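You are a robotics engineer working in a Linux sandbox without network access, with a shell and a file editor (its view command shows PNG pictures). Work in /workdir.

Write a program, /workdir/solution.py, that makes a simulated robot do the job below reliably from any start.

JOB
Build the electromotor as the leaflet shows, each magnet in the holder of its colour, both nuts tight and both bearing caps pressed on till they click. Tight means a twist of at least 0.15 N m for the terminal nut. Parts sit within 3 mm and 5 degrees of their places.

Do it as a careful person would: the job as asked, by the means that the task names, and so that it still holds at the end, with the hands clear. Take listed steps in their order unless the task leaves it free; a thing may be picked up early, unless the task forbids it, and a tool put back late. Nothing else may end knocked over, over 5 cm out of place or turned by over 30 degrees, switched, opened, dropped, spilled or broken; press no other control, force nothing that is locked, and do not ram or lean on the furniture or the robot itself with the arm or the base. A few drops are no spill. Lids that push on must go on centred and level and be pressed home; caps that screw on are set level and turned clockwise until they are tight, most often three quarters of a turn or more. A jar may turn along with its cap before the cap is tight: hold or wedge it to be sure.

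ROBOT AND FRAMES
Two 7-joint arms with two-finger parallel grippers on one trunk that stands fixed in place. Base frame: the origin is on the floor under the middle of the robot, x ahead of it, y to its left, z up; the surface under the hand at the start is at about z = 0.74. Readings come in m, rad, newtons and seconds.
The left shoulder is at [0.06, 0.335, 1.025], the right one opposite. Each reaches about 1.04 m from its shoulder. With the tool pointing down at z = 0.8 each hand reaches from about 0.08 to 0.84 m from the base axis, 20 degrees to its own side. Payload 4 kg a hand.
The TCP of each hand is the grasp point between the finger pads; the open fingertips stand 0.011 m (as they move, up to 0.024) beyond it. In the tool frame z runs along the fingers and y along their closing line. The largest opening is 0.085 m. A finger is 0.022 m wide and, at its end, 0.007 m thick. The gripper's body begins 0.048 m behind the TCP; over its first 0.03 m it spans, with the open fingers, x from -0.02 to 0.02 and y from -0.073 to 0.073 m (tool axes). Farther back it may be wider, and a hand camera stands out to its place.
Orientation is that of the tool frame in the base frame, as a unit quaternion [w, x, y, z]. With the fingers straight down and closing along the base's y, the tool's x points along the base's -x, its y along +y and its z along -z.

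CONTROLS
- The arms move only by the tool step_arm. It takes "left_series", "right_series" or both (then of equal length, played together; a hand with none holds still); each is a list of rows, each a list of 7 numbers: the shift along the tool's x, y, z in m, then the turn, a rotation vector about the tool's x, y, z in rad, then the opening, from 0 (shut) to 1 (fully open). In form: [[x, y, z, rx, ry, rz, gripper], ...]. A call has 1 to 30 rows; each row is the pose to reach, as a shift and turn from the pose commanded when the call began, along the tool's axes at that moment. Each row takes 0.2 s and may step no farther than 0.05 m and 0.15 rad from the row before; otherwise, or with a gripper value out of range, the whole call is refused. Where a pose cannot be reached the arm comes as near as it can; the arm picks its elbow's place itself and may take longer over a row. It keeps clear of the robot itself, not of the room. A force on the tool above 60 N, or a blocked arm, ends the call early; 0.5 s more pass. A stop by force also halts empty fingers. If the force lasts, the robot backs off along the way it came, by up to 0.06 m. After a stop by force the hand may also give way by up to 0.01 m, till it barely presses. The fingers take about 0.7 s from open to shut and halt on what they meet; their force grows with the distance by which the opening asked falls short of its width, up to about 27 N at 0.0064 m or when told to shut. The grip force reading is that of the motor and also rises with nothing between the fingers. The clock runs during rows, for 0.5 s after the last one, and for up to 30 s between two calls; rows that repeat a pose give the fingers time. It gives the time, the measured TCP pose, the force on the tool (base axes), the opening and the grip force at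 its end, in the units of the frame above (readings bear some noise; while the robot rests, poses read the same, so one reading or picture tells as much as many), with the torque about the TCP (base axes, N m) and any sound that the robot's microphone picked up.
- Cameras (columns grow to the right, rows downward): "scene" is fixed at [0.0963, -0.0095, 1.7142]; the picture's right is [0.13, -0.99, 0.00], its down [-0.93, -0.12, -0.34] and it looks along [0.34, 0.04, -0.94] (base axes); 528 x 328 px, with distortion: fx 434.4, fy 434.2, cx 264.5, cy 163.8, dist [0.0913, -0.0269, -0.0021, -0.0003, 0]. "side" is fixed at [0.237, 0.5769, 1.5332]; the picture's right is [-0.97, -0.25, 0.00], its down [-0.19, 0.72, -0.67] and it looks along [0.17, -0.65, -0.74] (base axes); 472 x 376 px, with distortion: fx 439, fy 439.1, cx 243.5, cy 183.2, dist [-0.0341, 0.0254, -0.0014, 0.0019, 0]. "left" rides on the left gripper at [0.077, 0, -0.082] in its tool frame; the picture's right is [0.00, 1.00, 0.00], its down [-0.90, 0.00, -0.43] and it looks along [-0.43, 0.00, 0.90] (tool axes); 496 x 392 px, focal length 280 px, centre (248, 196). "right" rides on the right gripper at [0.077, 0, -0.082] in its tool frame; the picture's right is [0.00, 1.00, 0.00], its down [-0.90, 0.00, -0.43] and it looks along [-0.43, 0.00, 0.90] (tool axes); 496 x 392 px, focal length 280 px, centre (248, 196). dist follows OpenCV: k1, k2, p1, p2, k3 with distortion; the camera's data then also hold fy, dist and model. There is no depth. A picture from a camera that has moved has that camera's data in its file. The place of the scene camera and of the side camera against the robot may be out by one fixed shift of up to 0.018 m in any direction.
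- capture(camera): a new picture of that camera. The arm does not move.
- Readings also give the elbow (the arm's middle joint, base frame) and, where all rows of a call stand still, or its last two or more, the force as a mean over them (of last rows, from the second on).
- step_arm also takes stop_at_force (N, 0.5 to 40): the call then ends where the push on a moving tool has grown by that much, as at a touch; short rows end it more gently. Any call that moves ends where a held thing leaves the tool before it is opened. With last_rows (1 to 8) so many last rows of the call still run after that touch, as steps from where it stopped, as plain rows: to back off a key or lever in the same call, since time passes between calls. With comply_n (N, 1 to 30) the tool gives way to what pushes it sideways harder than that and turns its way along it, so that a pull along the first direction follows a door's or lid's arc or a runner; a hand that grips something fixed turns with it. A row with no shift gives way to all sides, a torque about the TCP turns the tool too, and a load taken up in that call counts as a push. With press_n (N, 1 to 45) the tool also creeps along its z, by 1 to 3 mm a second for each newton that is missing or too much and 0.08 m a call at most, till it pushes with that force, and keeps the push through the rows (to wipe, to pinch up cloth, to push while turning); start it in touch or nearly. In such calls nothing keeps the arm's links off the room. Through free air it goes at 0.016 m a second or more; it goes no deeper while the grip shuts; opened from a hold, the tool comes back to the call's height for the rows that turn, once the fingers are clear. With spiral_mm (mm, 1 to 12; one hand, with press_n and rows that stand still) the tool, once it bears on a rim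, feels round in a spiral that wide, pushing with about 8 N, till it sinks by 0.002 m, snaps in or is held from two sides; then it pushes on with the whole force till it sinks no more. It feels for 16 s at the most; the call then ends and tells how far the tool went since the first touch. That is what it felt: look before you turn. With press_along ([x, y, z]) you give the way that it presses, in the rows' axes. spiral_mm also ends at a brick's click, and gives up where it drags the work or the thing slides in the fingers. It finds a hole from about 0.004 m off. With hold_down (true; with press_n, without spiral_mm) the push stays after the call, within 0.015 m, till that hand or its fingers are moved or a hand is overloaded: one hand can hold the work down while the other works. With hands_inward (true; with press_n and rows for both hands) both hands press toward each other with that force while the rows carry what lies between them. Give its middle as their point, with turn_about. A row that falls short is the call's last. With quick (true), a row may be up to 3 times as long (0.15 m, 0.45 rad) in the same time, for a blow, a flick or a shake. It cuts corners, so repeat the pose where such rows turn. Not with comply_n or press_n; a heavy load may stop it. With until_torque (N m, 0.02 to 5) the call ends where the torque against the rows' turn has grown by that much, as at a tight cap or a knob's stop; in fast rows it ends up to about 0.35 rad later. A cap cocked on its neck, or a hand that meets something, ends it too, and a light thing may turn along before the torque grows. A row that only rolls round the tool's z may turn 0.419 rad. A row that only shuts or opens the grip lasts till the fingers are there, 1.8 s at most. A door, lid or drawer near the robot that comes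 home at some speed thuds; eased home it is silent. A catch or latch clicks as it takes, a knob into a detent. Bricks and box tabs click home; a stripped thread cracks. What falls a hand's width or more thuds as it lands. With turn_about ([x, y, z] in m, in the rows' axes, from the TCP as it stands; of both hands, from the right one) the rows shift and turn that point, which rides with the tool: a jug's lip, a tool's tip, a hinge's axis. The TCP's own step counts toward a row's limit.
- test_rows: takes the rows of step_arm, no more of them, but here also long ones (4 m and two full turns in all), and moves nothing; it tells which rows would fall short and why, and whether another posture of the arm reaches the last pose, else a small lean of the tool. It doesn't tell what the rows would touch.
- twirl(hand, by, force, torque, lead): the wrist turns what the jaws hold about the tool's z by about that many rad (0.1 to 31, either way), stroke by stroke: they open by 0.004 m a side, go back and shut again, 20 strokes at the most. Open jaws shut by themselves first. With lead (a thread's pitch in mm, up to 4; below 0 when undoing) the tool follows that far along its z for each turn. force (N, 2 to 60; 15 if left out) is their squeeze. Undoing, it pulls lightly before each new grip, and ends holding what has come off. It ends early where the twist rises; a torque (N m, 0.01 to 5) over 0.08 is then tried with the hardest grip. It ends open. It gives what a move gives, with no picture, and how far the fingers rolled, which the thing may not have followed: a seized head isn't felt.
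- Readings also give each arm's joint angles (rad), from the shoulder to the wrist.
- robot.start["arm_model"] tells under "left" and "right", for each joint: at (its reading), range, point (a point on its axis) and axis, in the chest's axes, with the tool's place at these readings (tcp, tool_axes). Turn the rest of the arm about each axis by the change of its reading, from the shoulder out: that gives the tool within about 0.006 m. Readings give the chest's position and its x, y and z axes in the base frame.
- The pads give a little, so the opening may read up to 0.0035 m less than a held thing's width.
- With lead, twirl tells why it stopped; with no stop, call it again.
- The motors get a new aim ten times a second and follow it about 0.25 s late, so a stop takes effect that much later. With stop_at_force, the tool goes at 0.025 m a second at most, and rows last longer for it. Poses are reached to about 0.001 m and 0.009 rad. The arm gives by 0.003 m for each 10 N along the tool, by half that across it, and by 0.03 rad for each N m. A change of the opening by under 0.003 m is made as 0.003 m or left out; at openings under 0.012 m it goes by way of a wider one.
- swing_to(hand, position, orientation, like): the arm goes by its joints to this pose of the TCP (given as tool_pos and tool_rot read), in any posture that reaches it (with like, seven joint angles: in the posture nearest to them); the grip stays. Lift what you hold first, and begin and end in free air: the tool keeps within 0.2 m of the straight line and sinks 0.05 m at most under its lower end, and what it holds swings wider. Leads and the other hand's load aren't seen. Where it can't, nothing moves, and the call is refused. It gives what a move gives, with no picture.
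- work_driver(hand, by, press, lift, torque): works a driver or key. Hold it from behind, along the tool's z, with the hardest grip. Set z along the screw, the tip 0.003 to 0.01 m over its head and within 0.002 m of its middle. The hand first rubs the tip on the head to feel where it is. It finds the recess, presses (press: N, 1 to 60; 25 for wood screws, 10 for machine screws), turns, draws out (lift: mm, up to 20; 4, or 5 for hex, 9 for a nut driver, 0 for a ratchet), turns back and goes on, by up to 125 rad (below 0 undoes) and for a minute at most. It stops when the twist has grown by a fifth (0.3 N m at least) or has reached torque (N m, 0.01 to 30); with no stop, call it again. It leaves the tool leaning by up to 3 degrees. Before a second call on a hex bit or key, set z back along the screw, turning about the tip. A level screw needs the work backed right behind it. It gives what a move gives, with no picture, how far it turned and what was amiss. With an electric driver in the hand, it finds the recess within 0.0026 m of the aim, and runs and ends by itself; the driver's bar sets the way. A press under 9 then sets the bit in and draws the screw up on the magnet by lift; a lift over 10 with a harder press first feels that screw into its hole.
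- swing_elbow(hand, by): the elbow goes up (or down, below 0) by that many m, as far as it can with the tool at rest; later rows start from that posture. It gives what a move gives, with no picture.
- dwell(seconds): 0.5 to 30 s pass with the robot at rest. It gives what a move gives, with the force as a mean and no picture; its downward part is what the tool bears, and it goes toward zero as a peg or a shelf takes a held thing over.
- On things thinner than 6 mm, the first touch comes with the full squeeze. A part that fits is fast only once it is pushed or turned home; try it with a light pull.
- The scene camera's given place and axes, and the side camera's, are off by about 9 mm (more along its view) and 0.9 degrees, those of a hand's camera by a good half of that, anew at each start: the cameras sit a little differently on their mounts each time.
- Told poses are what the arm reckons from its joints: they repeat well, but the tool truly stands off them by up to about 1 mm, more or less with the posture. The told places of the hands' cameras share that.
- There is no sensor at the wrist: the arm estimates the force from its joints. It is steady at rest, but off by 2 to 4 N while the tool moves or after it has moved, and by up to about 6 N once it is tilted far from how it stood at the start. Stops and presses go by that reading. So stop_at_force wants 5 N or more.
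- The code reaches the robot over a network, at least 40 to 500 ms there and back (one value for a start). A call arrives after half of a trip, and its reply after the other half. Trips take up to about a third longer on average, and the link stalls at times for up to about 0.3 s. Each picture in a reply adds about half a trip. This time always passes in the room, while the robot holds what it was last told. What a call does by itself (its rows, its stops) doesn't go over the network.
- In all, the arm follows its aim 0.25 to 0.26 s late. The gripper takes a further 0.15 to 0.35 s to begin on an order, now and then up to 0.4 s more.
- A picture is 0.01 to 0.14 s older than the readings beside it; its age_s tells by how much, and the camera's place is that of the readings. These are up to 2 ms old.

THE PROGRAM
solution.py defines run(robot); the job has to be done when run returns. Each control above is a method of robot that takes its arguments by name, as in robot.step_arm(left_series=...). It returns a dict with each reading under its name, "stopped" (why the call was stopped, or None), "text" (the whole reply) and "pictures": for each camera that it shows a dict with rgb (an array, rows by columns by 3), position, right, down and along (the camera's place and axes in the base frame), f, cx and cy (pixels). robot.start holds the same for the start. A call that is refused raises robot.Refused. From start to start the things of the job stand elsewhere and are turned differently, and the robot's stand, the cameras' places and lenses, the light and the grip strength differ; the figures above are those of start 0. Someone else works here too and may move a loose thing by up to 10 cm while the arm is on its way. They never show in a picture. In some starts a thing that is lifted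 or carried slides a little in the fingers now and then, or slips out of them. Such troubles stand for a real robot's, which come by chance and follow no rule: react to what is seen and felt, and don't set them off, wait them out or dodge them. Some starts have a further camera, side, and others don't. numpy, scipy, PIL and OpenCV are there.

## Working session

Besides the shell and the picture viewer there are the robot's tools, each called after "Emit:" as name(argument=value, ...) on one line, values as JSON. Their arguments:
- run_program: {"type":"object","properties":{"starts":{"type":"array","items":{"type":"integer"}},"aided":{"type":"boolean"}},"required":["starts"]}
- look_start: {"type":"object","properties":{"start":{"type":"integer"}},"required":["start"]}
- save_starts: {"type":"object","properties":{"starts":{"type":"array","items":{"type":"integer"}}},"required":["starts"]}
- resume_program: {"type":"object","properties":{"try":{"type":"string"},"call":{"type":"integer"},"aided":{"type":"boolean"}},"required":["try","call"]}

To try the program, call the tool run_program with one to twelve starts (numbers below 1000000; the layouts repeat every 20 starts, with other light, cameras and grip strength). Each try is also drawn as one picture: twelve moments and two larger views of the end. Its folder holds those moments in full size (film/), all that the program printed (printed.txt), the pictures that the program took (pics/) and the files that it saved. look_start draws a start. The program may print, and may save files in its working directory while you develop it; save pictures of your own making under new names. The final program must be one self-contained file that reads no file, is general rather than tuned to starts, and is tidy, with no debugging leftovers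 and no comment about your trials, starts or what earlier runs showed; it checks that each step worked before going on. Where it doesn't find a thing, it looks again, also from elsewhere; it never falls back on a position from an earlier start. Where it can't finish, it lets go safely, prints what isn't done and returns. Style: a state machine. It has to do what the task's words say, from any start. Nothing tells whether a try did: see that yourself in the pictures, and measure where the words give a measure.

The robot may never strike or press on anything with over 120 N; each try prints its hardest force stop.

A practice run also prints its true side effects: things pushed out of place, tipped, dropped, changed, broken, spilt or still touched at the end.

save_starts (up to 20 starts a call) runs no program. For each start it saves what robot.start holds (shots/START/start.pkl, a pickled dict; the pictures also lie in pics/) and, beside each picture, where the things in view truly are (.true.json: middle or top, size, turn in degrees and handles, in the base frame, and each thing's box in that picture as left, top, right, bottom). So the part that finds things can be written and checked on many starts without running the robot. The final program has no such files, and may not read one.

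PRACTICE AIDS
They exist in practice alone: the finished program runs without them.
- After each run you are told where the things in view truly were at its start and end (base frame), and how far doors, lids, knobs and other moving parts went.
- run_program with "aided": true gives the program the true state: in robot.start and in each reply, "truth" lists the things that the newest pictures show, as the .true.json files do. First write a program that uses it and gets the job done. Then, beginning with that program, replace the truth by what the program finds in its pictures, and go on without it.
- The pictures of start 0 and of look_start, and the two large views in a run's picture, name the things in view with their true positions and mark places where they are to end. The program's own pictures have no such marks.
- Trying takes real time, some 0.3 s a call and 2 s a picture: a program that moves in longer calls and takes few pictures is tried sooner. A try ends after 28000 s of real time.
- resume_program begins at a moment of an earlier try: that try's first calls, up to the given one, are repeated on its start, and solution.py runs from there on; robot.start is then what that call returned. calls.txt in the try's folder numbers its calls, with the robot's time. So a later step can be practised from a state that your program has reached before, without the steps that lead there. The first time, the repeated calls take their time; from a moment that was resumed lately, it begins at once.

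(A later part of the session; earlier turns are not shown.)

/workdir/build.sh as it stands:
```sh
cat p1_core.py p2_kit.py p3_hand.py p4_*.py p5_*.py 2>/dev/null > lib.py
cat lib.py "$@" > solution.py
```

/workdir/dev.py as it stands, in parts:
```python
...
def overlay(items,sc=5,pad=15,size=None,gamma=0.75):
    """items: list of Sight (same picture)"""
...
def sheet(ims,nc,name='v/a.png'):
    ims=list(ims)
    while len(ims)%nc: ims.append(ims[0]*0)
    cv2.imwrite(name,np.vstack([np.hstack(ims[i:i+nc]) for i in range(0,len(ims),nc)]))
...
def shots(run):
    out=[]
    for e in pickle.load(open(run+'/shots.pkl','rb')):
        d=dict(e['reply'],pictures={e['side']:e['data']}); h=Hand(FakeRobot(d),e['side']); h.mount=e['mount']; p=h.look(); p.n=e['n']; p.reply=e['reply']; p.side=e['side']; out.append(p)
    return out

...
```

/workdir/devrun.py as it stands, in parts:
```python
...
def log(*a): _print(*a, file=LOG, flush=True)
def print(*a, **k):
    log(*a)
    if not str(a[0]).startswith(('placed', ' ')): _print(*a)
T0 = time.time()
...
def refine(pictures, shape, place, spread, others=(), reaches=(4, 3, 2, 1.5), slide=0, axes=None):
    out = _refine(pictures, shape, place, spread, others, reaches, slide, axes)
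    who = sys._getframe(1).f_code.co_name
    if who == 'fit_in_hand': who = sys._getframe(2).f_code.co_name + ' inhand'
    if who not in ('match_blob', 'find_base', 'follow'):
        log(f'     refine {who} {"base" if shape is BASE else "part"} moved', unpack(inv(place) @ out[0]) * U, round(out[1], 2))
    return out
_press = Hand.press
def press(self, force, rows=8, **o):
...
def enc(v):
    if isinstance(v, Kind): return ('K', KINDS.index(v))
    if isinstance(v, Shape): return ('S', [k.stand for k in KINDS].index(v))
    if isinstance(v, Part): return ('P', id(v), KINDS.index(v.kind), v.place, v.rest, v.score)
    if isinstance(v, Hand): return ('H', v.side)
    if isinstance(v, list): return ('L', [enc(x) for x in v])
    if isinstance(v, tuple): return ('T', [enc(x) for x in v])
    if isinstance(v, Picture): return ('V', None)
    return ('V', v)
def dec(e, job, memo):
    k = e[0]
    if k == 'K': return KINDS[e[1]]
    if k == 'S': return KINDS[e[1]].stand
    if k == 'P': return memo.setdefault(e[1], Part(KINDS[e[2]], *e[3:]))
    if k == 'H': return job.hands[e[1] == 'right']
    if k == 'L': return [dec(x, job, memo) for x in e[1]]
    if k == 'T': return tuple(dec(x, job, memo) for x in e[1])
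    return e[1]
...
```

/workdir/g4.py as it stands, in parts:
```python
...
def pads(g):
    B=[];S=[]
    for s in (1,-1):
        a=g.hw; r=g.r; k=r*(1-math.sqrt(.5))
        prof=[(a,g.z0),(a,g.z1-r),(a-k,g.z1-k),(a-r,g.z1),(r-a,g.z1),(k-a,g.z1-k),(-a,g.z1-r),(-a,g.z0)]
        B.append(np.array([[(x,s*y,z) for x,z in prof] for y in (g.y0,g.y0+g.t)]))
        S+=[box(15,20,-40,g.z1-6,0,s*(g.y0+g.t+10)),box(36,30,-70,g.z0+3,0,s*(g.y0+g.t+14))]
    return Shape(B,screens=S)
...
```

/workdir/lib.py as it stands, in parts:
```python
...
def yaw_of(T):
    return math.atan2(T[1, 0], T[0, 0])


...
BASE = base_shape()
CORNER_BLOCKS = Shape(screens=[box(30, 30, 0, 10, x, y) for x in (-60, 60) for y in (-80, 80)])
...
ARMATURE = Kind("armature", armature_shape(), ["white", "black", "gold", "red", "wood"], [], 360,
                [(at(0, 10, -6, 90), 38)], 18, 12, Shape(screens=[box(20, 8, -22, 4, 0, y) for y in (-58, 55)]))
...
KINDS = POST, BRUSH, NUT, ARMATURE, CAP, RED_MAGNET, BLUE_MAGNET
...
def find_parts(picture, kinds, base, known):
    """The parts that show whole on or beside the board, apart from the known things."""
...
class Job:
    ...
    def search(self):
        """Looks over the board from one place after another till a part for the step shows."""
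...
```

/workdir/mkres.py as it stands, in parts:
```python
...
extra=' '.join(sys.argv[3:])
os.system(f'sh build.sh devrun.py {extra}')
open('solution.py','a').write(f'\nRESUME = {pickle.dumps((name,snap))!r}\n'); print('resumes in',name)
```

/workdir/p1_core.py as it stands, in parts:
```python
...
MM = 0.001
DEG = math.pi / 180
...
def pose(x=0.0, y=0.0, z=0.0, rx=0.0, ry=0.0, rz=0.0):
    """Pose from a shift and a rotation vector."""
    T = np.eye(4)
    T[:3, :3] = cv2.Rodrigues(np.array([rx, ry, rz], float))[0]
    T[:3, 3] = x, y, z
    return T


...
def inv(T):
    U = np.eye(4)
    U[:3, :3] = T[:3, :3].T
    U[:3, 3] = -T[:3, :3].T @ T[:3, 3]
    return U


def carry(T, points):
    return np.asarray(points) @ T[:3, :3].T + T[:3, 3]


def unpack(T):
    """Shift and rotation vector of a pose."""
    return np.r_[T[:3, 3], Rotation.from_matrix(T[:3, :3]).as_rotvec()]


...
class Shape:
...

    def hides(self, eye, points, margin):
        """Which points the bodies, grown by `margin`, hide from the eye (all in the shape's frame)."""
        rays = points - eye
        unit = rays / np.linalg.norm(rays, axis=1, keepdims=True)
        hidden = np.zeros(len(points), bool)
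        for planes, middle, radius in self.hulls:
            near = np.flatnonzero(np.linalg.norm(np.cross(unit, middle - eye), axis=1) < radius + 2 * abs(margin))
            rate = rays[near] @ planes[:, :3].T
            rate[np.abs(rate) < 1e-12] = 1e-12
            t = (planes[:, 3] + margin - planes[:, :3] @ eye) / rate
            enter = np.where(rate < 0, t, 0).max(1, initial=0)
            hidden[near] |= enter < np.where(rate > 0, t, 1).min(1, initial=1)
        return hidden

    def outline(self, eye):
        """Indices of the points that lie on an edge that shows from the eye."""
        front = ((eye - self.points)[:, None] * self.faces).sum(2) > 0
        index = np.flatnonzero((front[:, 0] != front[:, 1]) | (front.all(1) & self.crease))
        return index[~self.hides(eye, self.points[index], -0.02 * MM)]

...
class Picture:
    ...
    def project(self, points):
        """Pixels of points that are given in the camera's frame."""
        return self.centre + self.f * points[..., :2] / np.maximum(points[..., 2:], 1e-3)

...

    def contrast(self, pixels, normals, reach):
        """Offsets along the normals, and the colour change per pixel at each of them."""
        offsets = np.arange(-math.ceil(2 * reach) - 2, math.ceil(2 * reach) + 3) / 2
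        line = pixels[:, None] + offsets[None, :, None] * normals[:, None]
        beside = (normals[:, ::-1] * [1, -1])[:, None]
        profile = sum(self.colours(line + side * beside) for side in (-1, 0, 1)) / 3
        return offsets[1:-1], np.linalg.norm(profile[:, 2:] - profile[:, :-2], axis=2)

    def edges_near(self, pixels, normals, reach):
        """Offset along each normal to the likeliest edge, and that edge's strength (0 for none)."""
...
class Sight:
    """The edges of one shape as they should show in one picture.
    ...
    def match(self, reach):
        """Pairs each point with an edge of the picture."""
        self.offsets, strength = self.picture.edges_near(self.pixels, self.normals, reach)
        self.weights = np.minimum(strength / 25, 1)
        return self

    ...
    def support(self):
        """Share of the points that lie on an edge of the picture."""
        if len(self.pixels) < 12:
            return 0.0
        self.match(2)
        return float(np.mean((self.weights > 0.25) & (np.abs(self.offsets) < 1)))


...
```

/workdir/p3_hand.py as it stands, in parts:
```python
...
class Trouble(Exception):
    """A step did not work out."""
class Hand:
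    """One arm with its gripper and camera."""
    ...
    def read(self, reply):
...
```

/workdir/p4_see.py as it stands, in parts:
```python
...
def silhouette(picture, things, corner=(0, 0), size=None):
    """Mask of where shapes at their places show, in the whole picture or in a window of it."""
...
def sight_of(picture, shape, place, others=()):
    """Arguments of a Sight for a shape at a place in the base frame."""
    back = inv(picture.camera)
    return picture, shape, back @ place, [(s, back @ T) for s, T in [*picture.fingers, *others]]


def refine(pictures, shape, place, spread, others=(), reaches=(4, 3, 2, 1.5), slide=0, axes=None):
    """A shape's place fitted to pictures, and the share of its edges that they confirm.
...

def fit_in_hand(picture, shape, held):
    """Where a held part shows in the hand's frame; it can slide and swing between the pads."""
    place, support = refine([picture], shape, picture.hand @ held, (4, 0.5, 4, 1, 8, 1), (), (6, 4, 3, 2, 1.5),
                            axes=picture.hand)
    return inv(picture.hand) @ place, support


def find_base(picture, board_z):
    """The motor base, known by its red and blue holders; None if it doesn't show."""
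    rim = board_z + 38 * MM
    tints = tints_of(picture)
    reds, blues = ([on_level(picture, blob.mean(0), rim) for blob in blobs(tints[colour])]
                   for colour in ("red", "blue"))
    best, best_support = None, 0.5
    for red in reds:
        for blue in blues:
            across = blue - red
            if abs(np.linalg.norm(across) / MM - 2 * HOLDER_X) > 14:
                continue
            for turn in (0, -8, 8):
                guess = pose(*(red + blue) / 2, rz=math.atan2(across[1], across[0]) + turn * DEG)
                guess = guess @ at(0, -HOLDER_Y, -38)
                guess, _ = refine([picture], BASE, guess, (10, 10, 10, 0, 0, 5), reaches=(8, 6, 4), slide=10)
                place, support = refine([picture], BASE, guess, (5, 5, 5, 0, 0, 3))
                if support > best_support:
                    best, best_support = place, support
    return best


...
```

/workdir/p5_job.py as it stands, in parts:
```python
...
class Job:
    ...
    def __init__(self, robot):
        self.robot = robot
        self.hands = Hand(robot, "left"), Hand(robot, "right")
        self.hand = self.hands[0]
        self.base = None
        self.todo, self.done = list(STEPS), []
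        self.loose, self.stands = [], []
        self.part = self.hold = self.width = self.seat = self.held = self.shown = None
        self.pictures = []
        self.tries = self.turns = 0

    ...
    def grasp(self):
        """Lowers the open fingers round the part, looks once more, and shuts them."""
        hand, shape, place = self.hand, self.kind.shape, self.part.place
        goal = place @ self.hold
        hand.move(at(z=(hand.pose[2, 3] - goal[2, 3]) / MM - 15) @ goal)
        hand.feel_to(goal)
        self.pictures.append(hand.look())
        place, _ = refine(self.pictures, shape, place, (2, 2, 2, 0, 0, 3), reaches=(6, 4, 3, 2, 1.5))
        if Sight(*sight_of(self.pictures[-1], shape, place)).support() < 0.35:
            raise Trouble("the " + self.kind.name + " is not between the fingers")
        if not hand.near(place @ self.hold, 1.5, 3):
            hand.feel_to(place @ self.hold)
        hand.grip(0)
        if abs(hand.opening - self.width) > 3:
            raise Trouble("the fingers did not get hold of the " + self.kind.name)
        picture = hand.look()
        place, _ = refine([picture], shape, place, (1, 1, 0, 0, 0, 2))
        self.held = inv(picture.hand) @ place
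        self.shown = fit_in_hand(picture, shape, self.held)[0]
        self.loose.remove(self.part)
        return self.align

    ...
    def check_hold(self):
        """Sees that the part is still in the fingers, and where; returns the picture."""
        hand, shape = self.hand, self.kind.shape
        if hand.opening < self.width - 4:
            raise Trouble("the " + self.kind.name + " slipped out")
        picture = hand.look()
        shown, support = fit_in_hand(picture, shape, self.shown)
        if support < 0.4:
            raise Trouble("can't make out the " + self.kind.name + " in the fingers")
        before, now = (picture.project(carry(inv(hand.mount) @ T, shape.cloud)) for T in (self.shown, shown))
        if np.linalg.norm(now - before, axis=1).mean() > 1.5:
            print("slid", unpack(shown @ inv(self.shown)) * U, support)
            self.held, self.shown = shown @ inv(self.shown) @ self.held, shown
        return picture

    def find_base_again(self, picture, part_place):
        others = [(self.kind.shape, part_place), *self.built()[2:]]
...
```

```bash
cd /workdir && python3 - <<'E'
import re
s=open('p1_core.py').read()
old=s[s.index("    def hides(self, eye, points, margin):"):s.index("    def outline(self, eye):")]
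new='''    def meets(self, eye, points, margin):
        """What share of the way from the eye to each point is free of the bodies, grown by `margin`."""
        rays = points - eye
        unit = rays / np.linalg.norm(rays, axis=1, keepdims=True)
        free = np.ones(len(points))
        for planes, middle, radius in self.hulls:
            near = np.flatnonzero(np.linalg.norm(np.cross(unit, middle - eye), axis=1) < radius + 2 * abs(margin))
            rate = rays[near] @ planes[:, :3].T
            rate[np.abs(rate) < 1e-12] = 1e-12
            t = (planes[:, 3] + margin - planes[:, :3] @ eye) / rate
            enter, leave = np.where(rate < 0, t, 0).max(1, initial=0), np.where(rate > 0, t, 1).min(1, initial=1)
            free[near] = np.minimum(free[near], np.where(enter < leave, enter, 1))
        return free

    def hides(self, eye, points, margin):
        return self.meets(eye, points, margin) < 1

'''
s=s.replace(old,new)
open('p1_core.py','w').write(s)
s=open('p4_see.py').read()
old=s[s.index("def fit_in_hand("):s.index("def find_base(")]
new='''class Imprint:
    """The edges that a picture shows on a part, pinned onto its shape so that they can be found again."""

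    def __init__(self, picture, shape, place, others):
        slopes = np.stack(np.gradient(picture.smooth, axis=(1, 0)), -1)
        channel = np.linalg.norm(slopes, axis=3).argmax(2)
        slopes = np.take_along_axis(slopes, channel[..., None, None], 2)[:, :, 0]
        ridges = cv2.Canny(*np.moveaxis(10 * slopes, 2, 0).astype(np.int16), 30, 50, L2gradient=True)
        area = cv2.dilate(silhouette(picture, [(shape, place)]).astype(np.uint8), np.ones((3, 3), np.uint8))
        rows, columns = np.nonzero(ridges & area)
        normals = slopes[rows, columns] / np.linalg.norm(slopes[rows, columns], axis=1, keepdims=True)
        pixels = np.c_[columns, rows].astype(float)
        pixels += normals * picture.edges_near(pixels, normals, 1)[0][:, None]
        camera = inv(place) @ picture.camera
        eye, far = camera[:3, 3], carry(camera, np.c_[(pixels - picture.centre) / picture.f, np.ones(len(pixels))])
        reach = shape.meets(eye, far, 0)
        reach = np.where(reach < 1, reach, shape.meets(eye, far, 0.6 * MM))
        points, keep = eye + reach[:, None] * (far - eye), reach < 1
        for other, other_place in others:
            between = inv(other_place) @ place
            keep &= ~other.hides(carry(between, eye), carry(between, points), 1.5 * MM)
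        self.points, self.middle = points[keep], shape.middle
        self.tangents = np.c_[-normals[:, 1], normals[:, 0], np.zeros(len(normals))][keep] @ camera[:3, :3].T

    def outline(self, eye):
        return np.arange(len(self.points))


'''
s=s.replace(old,new+old)
open('p4_see.py','w').write(s)
E
sh build.sh
cat > t9.py <<'E'
from dev import *
import re,glob
def carries(run):
    """kind, after-grip shot, align shots"""
    out=[];state=None
    for l in open(run+'/log.txt'):
        m=re.match(r'(\w+) call',l)
        if m:
            state=m[1]
            if state=='grasp': out.append([[k for k in KINDS if k.name in l][0],None,[]])
        m=re.match(r'\s+\[\d+ shot (\d+)\]',l)
        if m and state=='grasp': out[-1][1]=int(m[1])
        if m and state=='align': out[-1][2].append(int(m[1]))
    return [c for c in out if c[2]]
if __name__=='__main__':
  ims=[]
  rng=np.random.default_rng(0)
  for run in sorted(glob.glob('runs/'+sys.argv[1]+'*')):
    S=shots(run); E=pickle.load(open(run+'/shots.pkl','rb'))
    for kind,g,al in carries(run):
        held=E[al[0]]['job']['job']['held'][1]; p=S[g]; place=p.hand@held
        im=Imprint(p,kind.shape,place,[(kind.stand,place)] if kind.stand else [])
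        q=S[al[0]]
        out=[]
        for pert in (np.zeros(6),[0,0,4,0,0,0],[3,0,0,0,8,0]):
            guess=pose(*np.array(pert)/U)@held
            T,s=refine([q],im,q.hand@guess,(4,0.5,4,1,8,1),(),(4,3,2,1.5),slide=12,axes=q.hand)
            d=inv(q.hand)@T
            out.append(f"{((carry(d,kind.shape.middle)-carry(held,kind.shape.middle))*1e3).round(1)} {unpack(d@inv(held))[4]/DEG:5.1f} s{s:.2f}")
            if not np.any(pert): T0=T
        print(run[-7:],kind.name[-7:],len(im.points),f"s0={Sight(*sight_of(q,im,q.hand@held)).support():.2f}",' | '.join(out))
        if run.endswith(sys.argv[2]): ims+=[overlay([Sight(*sight_of(p,im,place))],size=(300,300)),overlay([Sight(*sight_of(q,im,T0))],size=(300,300))]
  sheet(ims,6)
E
python3 t9.py 019 start8
```

```text
start10 ng post 531 s0=0.84 [-0.3  0.1  0.3]   0.0 s0.85 | [-0.3  0.1  0.3]   0.0 s0.85 | [ 0.6 -0.1 -2.1]   8.3 s0.51
start10 ng post 506 s0=0.83 [-0.3  0.   0.4]  -0.1 s0.83 | [-0.3  0.   0.4]  -0.1 s0.83 | [-0.8 -0.1 -0.8]   8.6 s0.56
start10  holder 484 s0=0.95 [ 0.   0.1 -0.1]   0.1 s0.96 | [ 0.   0.1 -0.1]   0.1 s0.96 | [ 2.7  0.  -1.4]   9.8 s0.70
start10  holder 469 s0=0.88 [0.1 0.  0. ]  -0.1 s0.90 | [1.3 0.  3.4]   0.2 s0.56 | [1.8 0.1 0.2]   8.5 s0.65
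start10 nal nut 453 s0=0.75 [ 0.3 -0.  -0.4]  -0.1 s0.76 | [ 0.2 -0.  -0.4]  -0.1 s0.76 | [ 0.3 -0.  -0.4]  -0.1 s0.76
start10 nal nut 453 s0=0.73 [ 0.   0.1 -0.2]   0.2 s0.75 | [-0.   0.1 -0.1]   0.2 s0.75 | [-0.   0.1 -0.1]   0.3 s0.75
start10 rmature 2866 s0=0.83 [0. 0. 0.]  -0.1 s0.83 | [-1.9  0.   1.7]   0.8 s0.69 | [ 0.9  0.1 -1.1]   7.7 s0.46
start10 ing cap 610 s0=0.68 [-0. -0.  0.]   0.2 s0.69 | [-0.1 -0.   0.1]   0.2 s0.69 | [-0.4  0.   0.7]   8.5 s0.62
start10 ing cap 528 s0=0.81 [ 0.  0. -0.]   0.1 s0.81 | [-0.  0.  0.]   0.1 s0.81 | [-0.3  0.   0.6]   9.1 s0.66
start10  magnet 554 s0=0.79 [-0.  -0.   0.1]   0.0 s0.79 | [-0.1 -0.   0.1]   0.1 s0.79 | [-0.8 -0.  -2.5]  11.0 s0.62
start10  magnet 532 s0=0.83 [-0.   0.1  0.1]  -0.2 s0.84 | [-0.   0.1  0.1]  -0.2 s0.84 | [-0.2  0.1  0.5]  -0.4 s0.85
start11 ng post 495 s0=0.87 [-0.3  0.1  0.4]   0.0 s0.88 | [-0.3  0.1  0.4]   0.0 s0.88 | [-2.7  0.1  0.8]   7.1 s0.68
start11 ng post 494 s0=0.82 [-0.2  0.1  0.3]   0.1 s0.81 | [-0.3  0.1  0.3]   0.0 s0.81 | [-0.8  0.1 -1. ]   9.5 s0.61
start11  holder 483 s0=0.98 [ 0.1  0.  -0.2]   0.1 s0.98 | [0.1 0.1 5.3]  -0.5 s0.55 | [ 2.5  0.2 -0.8]   9.6 s0.70
start11  holder 470 s0=0.70 [ 0.4  0.1 -0.5]  -0.4 s0.79 | [0.4 0.2 4.3]  -0.3 s0.49 | [ 3.3 -0.4 -2.2]  10.1 s0.62
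start11 nal nut 403 s0=0.82 [ 0.5 -0.1 -0.9]   0.5 s0.83 | [ 0.4 -0.1 -0.8]   0.5 s0.83 | [ 0.4 -0.1 -0.8]   0.5 s0.83
start11 nal nut 452 s0=0.66 [-0.6  0.   0.7]   0.6 s0.66 | [-0.7  0.   0.8]   0.7 s0.66 | [-0.7  0.   0.7]   0.7 s0.66
start11 rmature 2221 s0=0.76 [-0.  -0.  -0.1]   0.0 s0.77 | [-2.2  0.2  1.8]   1.1 s0.58 | [ 0.2  0.  -0.7]   8.2 s0.42
start11 ing cap 462 s0=0.79 [ 0.2 -0.  -0.2]  -0.6 s0.79 | [ 0.2 -0.  -0.2]  -0.6 s0.79 | [-0.1  0.   0.4]   9.4 s0.62
start11 ing cap 482 s0=0.78 [ 0.3  0.  -0.4]  -0.4 s0.79 | [ 0.3  0.  -0.4]  -0.4 s0.79 | [ 0.3  0.  -0.4]  -0.4 s0.80
start11  magnet 593 s0=0.71 [-0.1 -0.   0.1]  -0.0 s0.71 | [-0.1 -0.   0.2]  -0.1 s0.71 | [-1.1 -0.1  0.3]   2.5 s0.68
start11  magnet 507 s0=0.86 [-0.3  0.   0.5]  -0.3 s0.85 | [-0.4  0.   0.6]  -0.3 s0.85 | [-0.3  0.   0.5]  -0.3 s0.85
_start8 ng post 445 s0=0.93 [-0.3 -0.   0.2]   0.2 s0.93 | [-0.7 -0.2  1.7]   1.9 s0.65 | [-1.  -0.  -0.5]   5.9 s0.65
_start8 ng post 448 s0=0.95 [-0.5 -0.   0.4]   0.1 s0.95 | [-0.7 -0.1  1.7]   1.7 s0.61 | [-1.1 -0.1 -0.3]   5.5 s0.70
_start8  holder 471 s0=0.95 [ 0.  0. -0.]  -0.0 s0.95 | [ 0.  0. -0.]  -0.0 s0.95 | [ 2.6 -0.  -1.4]   9.8 s0.71
_start8  holder 461 s0=0.88 [-0.  -0.   0.1]  -0.1 s0.88 | [-0.   0.1  1.1]   1.6 s0.78 | [ 3.2  0.3 -2.6]  10.8 s0.69
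_start8 nal nut 437 s0=0.81 [-0.2 -0.  -0. ]   0.8 s0.81 | [-0.2 -0.   0. ]   0.8 s0.81 | [-0.2 -0.  -0. ]   0.8 s0.81
_start8 nal nut 463 s0=0.68 [-0.4  0.   0.4]   0.4 s0.68 | [-0.5  0.   0.5]   0.5 s0.68 | [-0.5  0.   0.5]   0.5 s0.68
_start8 rmature 2566 s0=0.78 [-0.  0.  0.]   0.0 s0.78 | [-2.2  0.1  2. ]   0.9 s0.65 | [ 0.2 -0.  -0.8]   6.8 s0.49
_start8 ing cap 434 s0=0.83 [ 0.4  0.1 -0.5]   0.2 s0.82 | [ 0.4  0.1 -0.4]   0.2 s0.82 | [-0.1  0.1  0.2]   8.7 s0.70
_start8 ing cap 444 s0=0.87 [ 0.4  0.1 -0.5]  -0.1 s0.88 | [ 0.4  0.1 -0.4]  -0.1 s0.88 | [ 0.5  0.1 -0.5]  -0.1 s0.87
_start8  magnet 575 s0=0.77 [ 0. -0. -0.]   0.0 s0.77 | [-0. -0.  0.]   0.0 s0.77 | [-1.7 -0.2 -0.8]   6.3 s0.72
_start8  magnet 441 s0=0.96 [-0.3 -0.   0.4]  -0.2 s0.95 | [-0.4 -0.   0.5]  -0.2 s0.94 | [-0.3 -0.   0.4]  -0.1 s0.95
_start9 ng post 390 s0=0.85 [-0.4 -0.   0.4]   0.1 s0.85 | [-0.4 -0.   0.4]   0.0 s0.85 | [-1.6  0.  -0.2]   9.2 s0.66
_start9 ng post 428 s0=0.84 [-0.2  0.   0.3]   0.0 s0.84 | [-0.3 -0.   0.3]  -0.0 s0.85 | [-1.6  0.  -0.3]   9.5 s0.63
_start9  holder 544 s0=0.98 [ 0.  0. -0.]  -0.0 s0.98 | [0.2 0.1 0.8]   1.7 s0.79 | [ 1.9 -0.   1.9]   6.3 s0.67
_start9  holder 551 s0=0.91 [-0.1 -0.1  0.3]  -0.2 s0.93 | [-0.1 -0.1  0.3]  -0.2 s0.93 | [ 2.6  0.  -1.1]  10.3 s0.73
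_start9 nal nut 504 s0=0.71 [-0.1 -0.   0.1]   0.4 s0.71 | [-0.1 -0.   0.1]   0.4 s0.71 | [-0.1 -0.   0.1]   0.5 s0.71
_start9 nal nut 433 s0=0.77 [-0.3  0.1  0.4]   0.2 s0.77 | [-0.4  0.1  0.4]   0.3 s0.77 | [-0.3  0.1  0.4]   0.3 s0.77
_start9 rmature 3172 s0=0.87 [-0.  0.  0.]  -0.0 s0.86 | [-1.8  0.1  1.6]   0.7 s0.74 | [ 1.3  0.  -1.4]   7.2 s0.54
_start9 ing cap 430 s0=0.83 [ 0.1 -0.  -0.1]  -0.6 s0.82 | [ 0.1 -0.  -0. ]  -0.6 s0.82 | [-0.1 -0.   0.4]   7.8 s0.67
_start9 ing cap 407 s0=0.93 [ 0.4  0.  -0.5]  -0.6 s0.93 | [ 0.4  0.  -0.4]  -0.5 s0.93 | [ 0.4  0.  -0.5]  -0.5 s0.93
_start9  magnet 503 s0=0.83 [ 0.  0. -0.]  -0.1 s0.83 | [0. 0. 0.]  -0.1 s0.83 | [-0.1 -0.   0. ]   0.1 s0.83
_start9  magnet 463 s0=0.91 [-0.4 -0.1  0.7]  -0.4 s0.91 | [-0.5 -0.1  0.7]  -0.4 s0.91 | [-0.4 -0.1  0.6]  -0.3 s0.91
```

View /workdir/v/a.png

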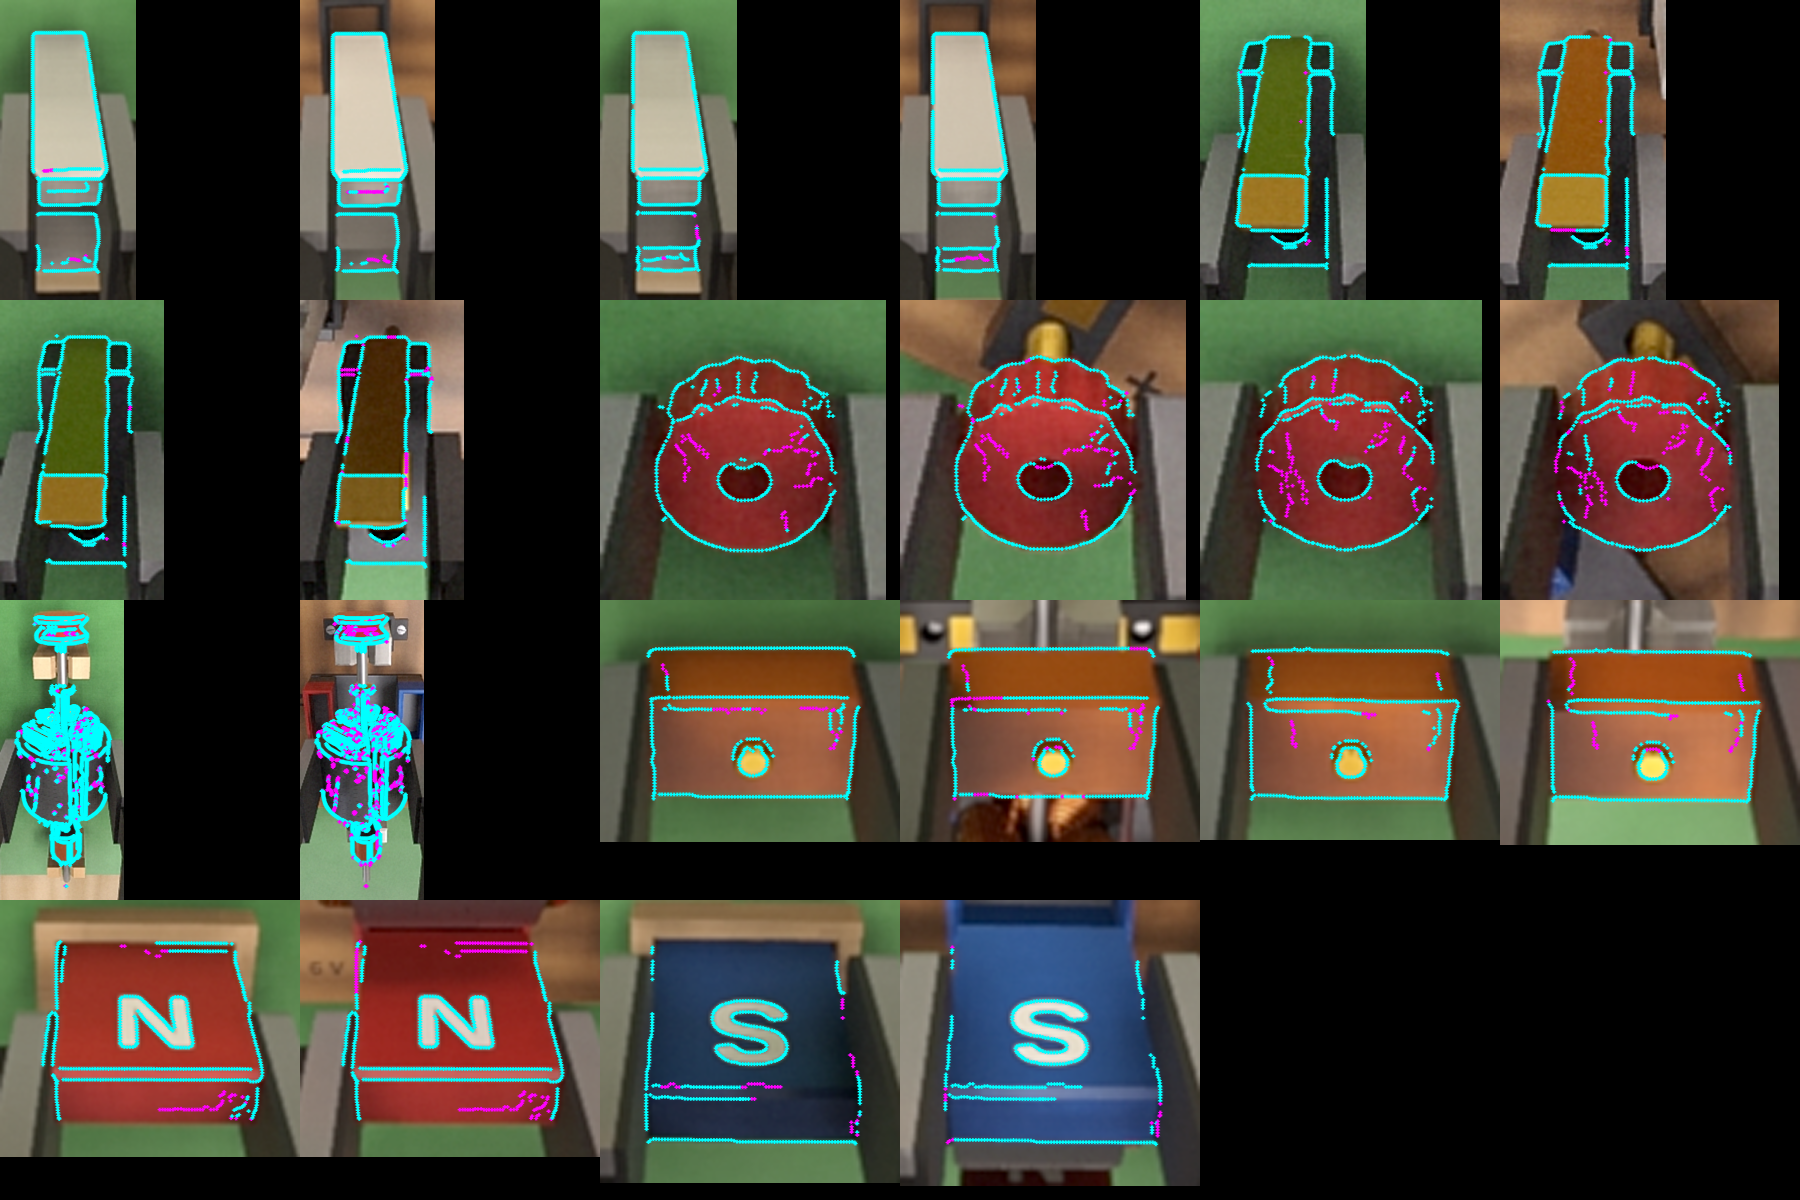

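```bash
cd /workdir && python3 - <<'E'
s=open('p4_see.py').read()
old=s[s.index("class Imprint:"):s.index("def find_base(")]
new='''class Imprint:
    """The edges that a picture shows on a held part, pinned onto its shape so that they can be found again."""

    def __init__(self, picture, shape, place, others):
        slopes = picture.slopes()
        slopes = np.take_along_axis(slopes, np.linalg.norm(slopes, axis=3).argmax(2)[..., None, None], 2)[:, :, 0]
        ridges = cv2.Canny(*np.moveaxis(10 * slopes, 2, 0).astype(np.int16), 45, 60, L2gradient=True)
        area = cv2.dilate(silhouette(picture, [(shape, place)]).astype(np.uint8), np.ones((3, 3), np.uint8))
        rows, columns = np.nonzero(ridges & area)
        normals = slopes[rows, columns] / np.linalg.norm(slopes[rows, columns], axis=1, keepdims=True)
        pixels = np.c_[columns, rows].astype(float)
        pixels += normals * picture.edges_near(pixels, normals, 1)[0][:, None]
        camera = inv(place) @ picture.camera
        eye, far = camera[:3, 3], carry(camera, np.c_[(pixels - picture.centre) / picture.f, np.ones(len(pixels))])
        reach = shape.meets(eye, far, 0)
        reach = np.where(reach < 1, reach, shape.meets(eye, far, 0.6 * MM))
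        points, keep = eye + reach[:, None] * (far - eye), reach < 1
        for other, other_place in others:
            between = inv(other_place) @ place
            keep &= ~other.hides(carry(between, eye), carry(between, points), 1.5 * MM)
        self.points, self.middle = points[keep], shape.middle
        self.tangents = np.c_[-normals[:, 1], normals[:, 0], np.zeros(len(normals))][keep] @ camera[:3, :3].T
        self.heading = np.rint(np.arctan2(normals[keep, 1], normals[keep, 0]) / math.pi * 8).astype(int) % 8

    def outline(self, eye):
        return np.arange(len(self.points))

    def find(self, picture, held):
        """The part's pose in the hand's frame, and its support; it may have slid and swung between the pads."""
        angles = np.arange(8) * math.pi / 8
        across = np.linalg.norm(picture.slopes() @ np.array([np.cos(angles), np.sin(angles)]), axis=2)
        worth = np.sqrt(np.minimum(across, 20))
        few = slice(None, None, len(self.points) // 250 + 1)
        sight = inv(picture.camera) @ picture.hand
        pivot = pose(*carry(held, self.middle))
        shifts = np.array([(a + b, 0, a - b) for a in np.arange(-14, 14.1, 0.25) for b in np.arange(-9, 9.1, 1.5)]) * MM
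        guesses = []
        for swing in np.arange(-30, 31, 2) * DEG:
            swung = pivot @ pose(ry=swing) @ inv(pivot) @ held
            pixels = picture.project(carry(sight, carry(swung, self.points[few]) + shifts[:, None]))
            columns, rows = np.moveaxis(np.clip(np.rint(pixels), 0, picture.size - 1).astype(int), 2, 0)
            scores = worth[rows, columns, self.heading[few]].mean(1)
            guesses.append((scores.max(), pose(*shifts[scores.argmax()]) @ swung))
        guesses = [held] + [guess for _, guess in sorted(guesses, key=lambda guess: -guess[0])[:3]]
        fits = [refine([picture], self, picture.hand @ guess, (3, 0.5, 3, 1, 3, 1), (), (2, 1.5, 1.5), axes=picture.hand)
                for guess in guesses]
        place, support = max(fits, key=lambda found: found[1] + 0.03 * (found is fits[0]))
        return inv(picture.hand) @ place, support


'''
s=s.replace(old,new)
open('p4_see.py','w').write(s)
s=open('p1_core.py').read()
s=s.replace('''    def contrast(self, pixels, normals, reach):''','''    def slopes(self):
        """The change of each colour at each pixel, to the right and downward."""
        return np.stack(np.gradient(self.smooth, axis=(1, 0)), -1)

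    def contrast(self, pixels, normals, reach):''')
open('p1_core.py','w').write(s)
s=open('t9.py').read()
s=s.replace("""T,s=refine([q],im,q.hand@guess,(4,0.5,4,1,8,1),(),(4,3,2,1.5),slide=12,axes=q.hand)
            d=inv(q.hand)@T""","""d,s=im.find(q,guess); T=q.hand@d""").replace("[0,0,4,0,0,0],[3,0,0,0,8,0]","[0,0,7.3,0,0,0],[3,0,2,0,13,0]")
open('t9.py','w').write(s)
E
sh build.sh; time python3 t9.py 019 start8
```

```text
start10 ng post 416 s0=0.97 [-0.2  0.1  0.2]   0.0 s0.97 | [-0.2  0.1  0.2]   0.0 s0.97 | [-0.2  0.1  0.2]   0.0 s0.97
start10 ng post 418 s0=0.92 [-0.3  0.   0.4]  -0.1 s0.91 | [-0.3  0.   0.4]  -0.1 s0.91 | [-0.3  0.   0.4]  -0.1 s0.92
start10  holder 465 s0=0.97 [ 0.   0.1 -0.1]   0.1 s0.99 | [ 0.   0.1 -0.1]   0.1 s0.99 | [ 0.1  0.1 -0.1]   0.1 s0.99
start10  holder 466 s0=0.88 [0.1 0.1 0. ]  -0.1 s0.91 | [0.1 0.  0. ]  -0.1 s0.91 | [0.1 0.  0. ]  -0.1 s0.91
start10 nal nut 381 s0=0.88 [ 0.2 -0.  -0.4]  -0.1 s0.89 | [ 0.3 -0.  -0.5]  -0.1 s0.89 | [-0.1 -0.  -0. ]   0.6 s0.88
start10 nal nut 366 s0=0.87 [ 0.   0.1 -0.2]   0.3 s0.89 | [ 0.2  0.1 -0.4]  -0.0 s0.89 | [-0.1  0.1 -0.1]   0.3 s0.89
start10 rmature 2639 s0=0.86 [0. 0. 0.]  -0.1 s0.86 | [0. 0. 0.]  -0.1 s0.86 | [0. 0. 0.]  -0.1 s0.86
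start10 ing cap 442 s0=0.94 [-0. -0.  0.]   0.1 s0.94 | [-0.1 -0.   0. ]   0.2 s0.94 | [-0. -0.  0.]   0.1 s0.94
start10 ing cap 450 s0=0.94 [ 0.  0. -0.]   0.1 s0.94 | [ 0.  0. -0.]   0.1 s0.94 | [ 0.  -0.  -0.1]   0.1 s0.94
start10  magnet 527 s0=0.83 [-0.  -0.   0.1]  -0.0 s0.83 | [-0.1 -0.  -0.1]   0.3 s0.83 | [-0. -0.  0.]   0.1 s0.83
start10  magnet 454 s0=0.92 [0.  0.1 0. ]  -0.1 s0.93 | [-0.   0.1  0.1]  -0.1 s0.93 | [ 0.1  0.  -0.2]   0.1 s0.93
start11 ng post 440 s0=0.98 [-0.3  0.1  0.4]   0.0 s0.98 | [-0.3  0.1  0.4]   0.0 s0.98 | [-0.3  0.1  0.4]   0.0 s0.98
start11 ng post 400 s0=0.95 [-0.2  0.1  0.3]   0.1 s0.95 | [-0.2  0.1  0.3]   0.1 s0.95 | [-0.2  0.1  0.2]   0.1 s0.95
start11  holder 460 s0=0.99 [ 0.1  0.  -0.1]   0.1 s1.00 | [ 0.1  0.  -0.1]   0.1 s1.00 | [ 0.1  0.  -0.2]   0.1 s1.00
start11  holder 428 s0=0.68 [ 0.4 -0.4 -0.5]  -0.4 s0.85 | [ 0.4 -0.5 -0.5]  -0.4 s0.85 | [ 0.4 -0.2 -0.5]  -0.4 s0.81
start11 nal nut 356 s0=0.89 [ 0.4 -0.1 -0.8]   0.5 s0.90 | [ 0.6 -0.1 -1. ]   0.3 s0.91 | [ 0.4 -0.1 -0.8]   0.7 s0.91
start11 nal nut 387 s0=0.76 [-0.6  0.   0.6]   0.6 s0.76 | [-0.6  0.   0.7]   0.6 s0.76 | [-0.5  0.   0.6]   0.5 s0.76
start11 rmature 2072 s0=0.79 [-0.  -0.  -0.1]   0.0 s0.80 | [-0.  -0.  -0.1]   0.0 s0.80 | [-0.  -0.  -0.1]   0.0 s0.80
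start11 ing cap 415 s0=0.88 [ 0.2 -0.  -0.2]  -0.6 s0.87 | [ 0.2 -0.  -0.2]  -0.5 s0.87 | [ 0.3 -0.  -0.2]  -0.5 s0.87
start11 ing cap 422 s0=0.88 [ 0.3  0.  -0.4]  -0.5 s0.90 | [ 0.3  0.  -0.3]  -0.5 s0.90 | [ 0.3  0.  -0.3]  -0.5 s0.90
start11  magnet 516 s0=0.83 [-0.1 -0.   0.1]  -0.1 s0.82 | [-0.1 -0.   0.1]   0.0 s0.82 | [-0.1 -0.   0.1]   0.1 s0.82
start11  magnet 412 s0=0.96 [-0.3  0.   0.5]  -0.2 s0.96 | [-0.4  0.   0.5]  -0.1 s0.96 | [-0.  -0.  -0.1]   0.2 s0.98
_start8 ng post 401 s0=1.00 [-0.2 -0.   0.1]   0.1 s1.00 | [-0.3 -0.   0.2]   0.2 s1.00 | [-0.2 -0.   0.1]   0.1 s1.00
_start8 ng post 409 s0=1.00 [-0.4 -0.   0.4]   0.0 s1.00 | [-0.5 -0.1  0.5]   0.1 s1.00 | [-0.4 -0.   0.4]   0.0 s1.00
_start8  holder 456 s0=0.97 [ 0.  0. -0.]  -0.0 s0.97 | [-0.  0. -0.]  -0.0 s0.96 | [ 0.1  0.  -0.3]  -0.3 s0.98
_start8  holder 442 s0=0.88 [ 0.  -0.   0.1]  -0.0 s0.88 | [ 0.  -0.   0.1]  -0.0 s0.88 | [ 0. -0.  0.]  -0.0 s0.88
_start8 nal nut 358 s0=0.94 [-0.2 -0.  -0.1]   0.7 s0.93 | [-0.2 -0.  -0. ]   0.8 s0.93 | [-0.9  0.   0.8]   2.8 s0.93
_start8 nal nut 372 s0=0.81 [-0.3  0.   0.3]   0.3 s0.82 | [-0.4  0.   0.4]   0.3 s0.82 | [-0.5  0.   0.5]   0.5 s0.82
_start8 rmature 2303 s0=0.84 [-0.  0.  0.]   0.0 s0.84 | [-0.  0.  0.]   0.0 s0.84 | [-0.  0.  0.]   0.0 s0.84
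_start8 ing cap 399 s0=0.85 [ 0.4  0.1 -0.5]   0.3 s0.84 | [ 0.4  0.1 -0.5]   0.2 s0.84 | [ 0.4  0.1 -0.5]   0.3 s0.84
_start8 ing cap 418 s0=0.92 [ 0.4  0.1 -0.5]  -0.1 s0.93 | [ 0.5  0.1 -0.5]  -0.2 s0.93 | [ 0.5  0.1 -0.5]  -0.2 s0.93
_start8  magnet 536 s0=0.82 [ 0. -0.  0.]  -0.0 s0.83 | [-0. -0. -0.]   0.1 s0.82 | [-0. -0. -0.]   0.1 s0.83
_start8  magnet 379 s0=0.98 [-0.4 -0.   0.5]  -0.3 s0.97 | [-0.4 -0.   0.5]  -0.3 s0.98 | [-0.3 -0.   0.5]  -0.3 s0.98
_start9 ng post 357 s0=0.92 [-0.3 -0.   0.4]   0.0 s0.92 | [-0.4 -0.   0.4]   0.1 s0.92 | [-0.4 -0.   0.4]   0.1 s0.92
_start9 ng post 369 s0=0.92 [-0.2  0.   0.3]   0.0 s0.92 | [-0.2  0.   0.3]  -0.0 s0.92 | [-0.3  0.   0.3]  -0.0 s0.92
_start9  holder 529 s0=0.99 [ 0.  0. -0.]  -0.0 s0.99 | [ 0.  0. -0.]  -0.0 s0.99 | [-0.   0.   0.2]   0.2 s0.99
_start9  holder 529 s0=0.92 [-0.1 -0.1  0.3]  -0.2 s0.94 | [-0.1 -0.1  0.3]  -0.2 s0.94 | [-0.2 -0.1  0.4]  -0.1 s0.94
_start9 nal nut 406 s0=0.85 [-0.1 -0.   0.1]   0.4 s0.86 | [-0.1 -0.   0.1]   0.5 s0.86 | [-0.3 -0.   0.3]   0.8 s0.86
_start9 nal nut 371 s0=0.89 [-0.3  0.1  0.4]   0.3 s0.89 | [-0.4  0.1  0.4]   0.4 s0.89 | [-0.6  0.1  0.6]   0.8 s0.89
_start9 rmature 2865 s0=0.90 [-0.  0.  0.]  -0.0 s0.90 | [-0.  0.  0.]  -0.0 s0.90 | [-0.  0.  0.]  -0.0 s0.90
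_start9 ing cap 371 s0=0.94 [ 0.2 -0.  -0.1]  -0.6 s0.94 | [ 0.1 -0.  -0.1]  -0.4 s0.95 | [ 0.1 -0.  -0. ]  -0.4 s0.94
_start9 ing cap 380 s0=0.98 [ 0.4  0.  -0.4]  -0.5 s0.98 | [ 0.4  0.  -0.4]  -0.5 s0.98 | [ 0.4  0.  -0.5]  -0.5 s0.98
_start9  magnet 470 s0=0.89 [ 0.  0. -0.]  -0.1 s0.89 | [ 0.1  0.  -0.2]   0.0 s0.89 | [ 0.1  0.  -0.1]   0.0 s0.89
_start9  magnet 407 s0=0.96 [-0.4 -0.1  0.7]  -0.4 s0.96 | [-0.4 -0.1  0.7]  -0.5 s0.96 | [-0.4 -0.1  0.6]  -0.4 s0.96
real	1m35.582s
user	1m31.684s
sys	0m2.937s
```

```bash
cd /workdir && python3 - <<'E'
s=open('p5_job.py').read()
s=s.replace("""        self.shown = fit_in_hand(picture, shape, self.held)[0]
""","""        self.imprint = Imprint(picture, shape, place, [(self.kind.stand, place)] if self.kind.stand else [])
""")
s=s.replace("self.held = self.shown = None","self.held = self.imprint = None")
old=s[s.index("        shown, support = fit_in_hand(picture, shape, self.shown)"):s.index("        return picture\n\n    def find_base_again")]
s=s.replace(old,"""        held, support = self.imprint.find(picture, self.held)
        if support < 0.5:
            raise Trouble("can't make out the " + self.kind.name + " in the fingers")
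        if np.linalg.norm(carry(held, shape.cloud) - carry(self.held, shape.cloud), axis=1).max() > 1.3 * MM:
            print("slid", unpack(held @ inv(self.held)) * U, support)
            self.held = held
""")
open('p5_job.py','w').write(s)
s=open('devrun.py').read()
s=s.replace("if who == 'fit_in_hand': who = sys._getframe(2).f_code.co_name + ' inhand'\n    ","")
s=s.replace("('match_blob', 'find_base', 'follow')","('match_blob', 'find_base', 'follow', '<listcomp>', 'find')")
s=s.replace("    if isinstance(v, Picture): return ('V', None)","    if isinstance(v, Picture): return ('V', None)\n    if isinstance(v, Imprint): return ('I', vars(v))")
s=s.replace("    if k == 'H':","    if k == 'I':\n        o = Imprint.__new__(Imprint); vars(o).update(e[1]); return o\n    if k == 'H':")
s=s.replace("_press = Hand.press","""_find = Imprint.find
def find(self, picture, held):
    out = _find(self, picture, held)
    log('     in hand', (carry(out[0], self.middle) - carry(held, self.middle)) * 1e3, unpack(out[0] @ inv(held))[3:] / DEG, round(out[1], 2))
    return out
Imprint.find = find
_press = Hand.press""")
open('devrun.py','w').write(s)
E
cat t6.py; grep -h "rmature r" runs/019*/log.txt | grep -o "mature r[^;]*" | head -60
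```

```text
import sys; sys.argv+=[''];
from dev import *
import time
run=sys.argv[1]
S=shots('runs/'+run); E=pickle.load(open(f'runs/{run}/shots.pkl','rb'))
for i in eval(sys.argv[2]):
    B=E[i]['job']['job']['base'][1]; t=time.time()
    F=find_parts(S[i],KINDS,B,[(BASE,B),(CORNER_BLOCKS,B)])
    print(i,f'{time.time()-t:.1f}s','; '.join(f'{p.kind.name[-6:]} r{p.rest} {(carry(inv(B), p.middle)*1e3).round().astype(int).tolist()} {yaw_of(p.place)/DEG:.0f} s{p.score:.2f}' for p in F))
mature right [  43.5  -38.4  101.3   -0.2    0.1 -178.1] open 35.9 wrist -6
mature right [  43.5  -38.4  101.3   -0.2    0.1 -178.1] open 35.9 wrist -6
mature right [  91.6 -196.9  111.3   -0.1   -0.2  -89.5] open 54.0 wrist 88
mature right [  91.5 -199.3   41.3   -0.2    0.4  -89.6] open 37.6 wrist 89
mature right [  0.6   9.7 100.4  -0.4   0.2 -90.1] open 37.6 wrist 64
mature right [  0.5  10.5  73.1  -0.2   0.2 -89.7] open 37.6 wrist 65
mature right [  45.   -37.8  104.1   -0.     0.1 -173.8] open 36.0 wrist -11
mature right [  45.   -37.8  104.1   -0.     0.1 -173.8] open 36.0 wrist -11
mature right [  91.9 -199.   111.5   -0.    -0.   -89.7] open 54.0 wrist 80
mature right [  91.  -199.3   39.9   -0.1   -0.1  -90.2] open 37.5 wrist 81
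mature right [  0.6   9.5  99.3  -0.2  -0.2 -89.9] open 37.5 wrist 54
mature right [  0.3  11.6  71.2   0.1  -0.2 -89.9] open 37.5 wrist 55
mature right [  43.6  -38.5  103.6   -0.2    0.  -176.9] open 36.0 wrist -11
mature right [  43.6  -38.5  103.6   -0.2    0.  -176.9] open 36.0 wrist -11
mature right [  90.6 -198.1  110.5    0.1    0.   -90. ] open 54.0 wrist 82
mature right [  90.5 -198.4   39.7    0.4    0.2  -90. ] open 37.6 wrist 85
mature right [  0.2   9.7  98.8   0.1  -0.3 -89.9] open 37.6 wrist 55
mature right [  0.3  12.   71.4   0.7  -0.  -89.9] open 37.6 wrist 56
mature right [  44.   -38.2  101.9   -0.2   -0.2 -162.7] open 35.1 wrist 3
mature right [  44.   -38.2  101.9   -0.2   -0.2 -162.7] open 35.1 wrist 3
mature right [  90.3 -198.9  111.    -0.2   -0.1  -89.7] open 54.0 wrist 83
mature right [  90.6 -199.4   40.7   -0.3   -0.1  -89.7] open 37.5 wrist 85
mature right [  0.4   9.7 100.   -0.2  -0.1 -90.2] open 37.5 wrist 59
mature right [  0.4  10.7  72.4  -0.2  -0.3 -89.8] open 37.5 wrist 59
```

```bash
cd /workdir && for r in runs/019*; do echo $r; grep -h " seen " $r/log.txt | grep -o "mature r[0-9][^;]*" | tr '\n' ';'; echo; done; grep -n " seen \|shot" runs/019_start8/log.txt | sed -n 1,20p | cut -c1-400
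```

```text
runs/019_start10
mature r0 [90, -208, 19] -0 s0.63;mature r0 [91, -191, 19] 180 s0.47;mature r0 [91, -211, 18] -0 s0.65;
runs/019_start11
mature r0 [91, -208, 19] -0 s0.55;mature r0 [91, -192, 19] -179 s0.38;mature r0 [90, -211, 19] -1 s0.55;
runs/019_start8
mature r0 [90, -208, 19] -0 s0.63;mature r0 [90, -191, 19] -180 s0.44;mature r0 [90, -211, 19] -1 s0.56;
runs/019_start9
mature r0 [90, -209, 19] -0 s0.62;mature r0 [90, -192, 19] -180 s0.50;mature r0 [90, -211, 19] -0 s0.63;
2:   [1 shot 0]
3:   [2 shot 1]
5:   [8 shot 2]
6:   [10 shot 3]
7:   [12 shot 4]
8:   [14 shot 5]
10:   [17 shot 6]
11:     seen mature r0 [90, -208, 19] -0 s0.63; al nut r0 [-25, -265, 7] 17 s0.91; holder r0 [-26, -150, 25] -1 s0.62; al nut r0 [-89, -265, 7] 0 s0.90; holder r0 [-26, -205, 25] -1 s0.61
12:   [19 shot 7]
13:   [21 shot 8]
14:   [23 shot 9]
15:   [25 shot 10]
17:   [28 shot 11]
18:     seen g post r0 [-79, 170, 24] 180 s0.76; magnet r0 [71, 165, 20] 1 s0.74; ng cap r0 [-9, 170, 7] 0 s0.88; magnet r0 [71, 240, 20] 1 s0.80; ng cap r0 [-9, 235, 7] -179 s0.79; g post r0 [-72, 234, 24] 11 s0.47
21:   [30 shot 12]
22:     seen ng cap r0 [-9, 235, 7] 180 s0.90; g post r0 [-80, 235, 24] 1 s0.62; g post r0 [-79, 170, 24] 180 s0.82; ng cap r0 [-9, 170, 7] 0 s0.85
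24:   [33 shot 13]
26:   [35 shot 14]
30:   [39 shot 15]
37:   [44 shot 16]
```

```bash
cd /workdir && grep -B1 "mature r0 \[90, -191" runs/019_start8/log.txt | cut -c1-200; cat > t10.py <<'E'
from dev import *
import re
ims=[]
for run in ('019_start8','019_start11'):
    L=open(f'runs/{run}/log.txt').read().split('\n'); S=shots('runs/'+run); E=pickle.load(open(f'runs/{run}/shots.pkl','rb'))
    for i,l in enumerate(L):
        if ' seen ' in l and 'mature r' in l:
            k=int(re.search(r'shot (\d+)',L[i-1])[1]); p=S[k]; B=E[k]['job']['job']['base'][1]
            F=[f for f in find_parts(p,KINDS,B,[(BASE,B),(CORNER_BLOCKS,B)]) if f.kind is ARMATURE]
            print(run,k,[(round(f.score,2),round(yaw_of(f.place)/DEG)) for f in F])
            ims.append(overlay([Sight(*sight_of(p,*f.solid)) for f in F],size=(600,450)))
sheet(ims,3)
E
sh build.sh; python3 t10.py
```

```text
   [201 shot 42]
     seen mature r0 [90, -191, 19] -180 s0.44; mature r0 [90, -211, 19] -1 s0.56
019_start8 6 [(np.float64(0.63), 0)]
019_start8 42 [(np.float64(0.45), -180)]
019_start11 6 [(np.float64(0.55), 0)]
019_start11 44 [(np.float64(0.39), -179)]
```

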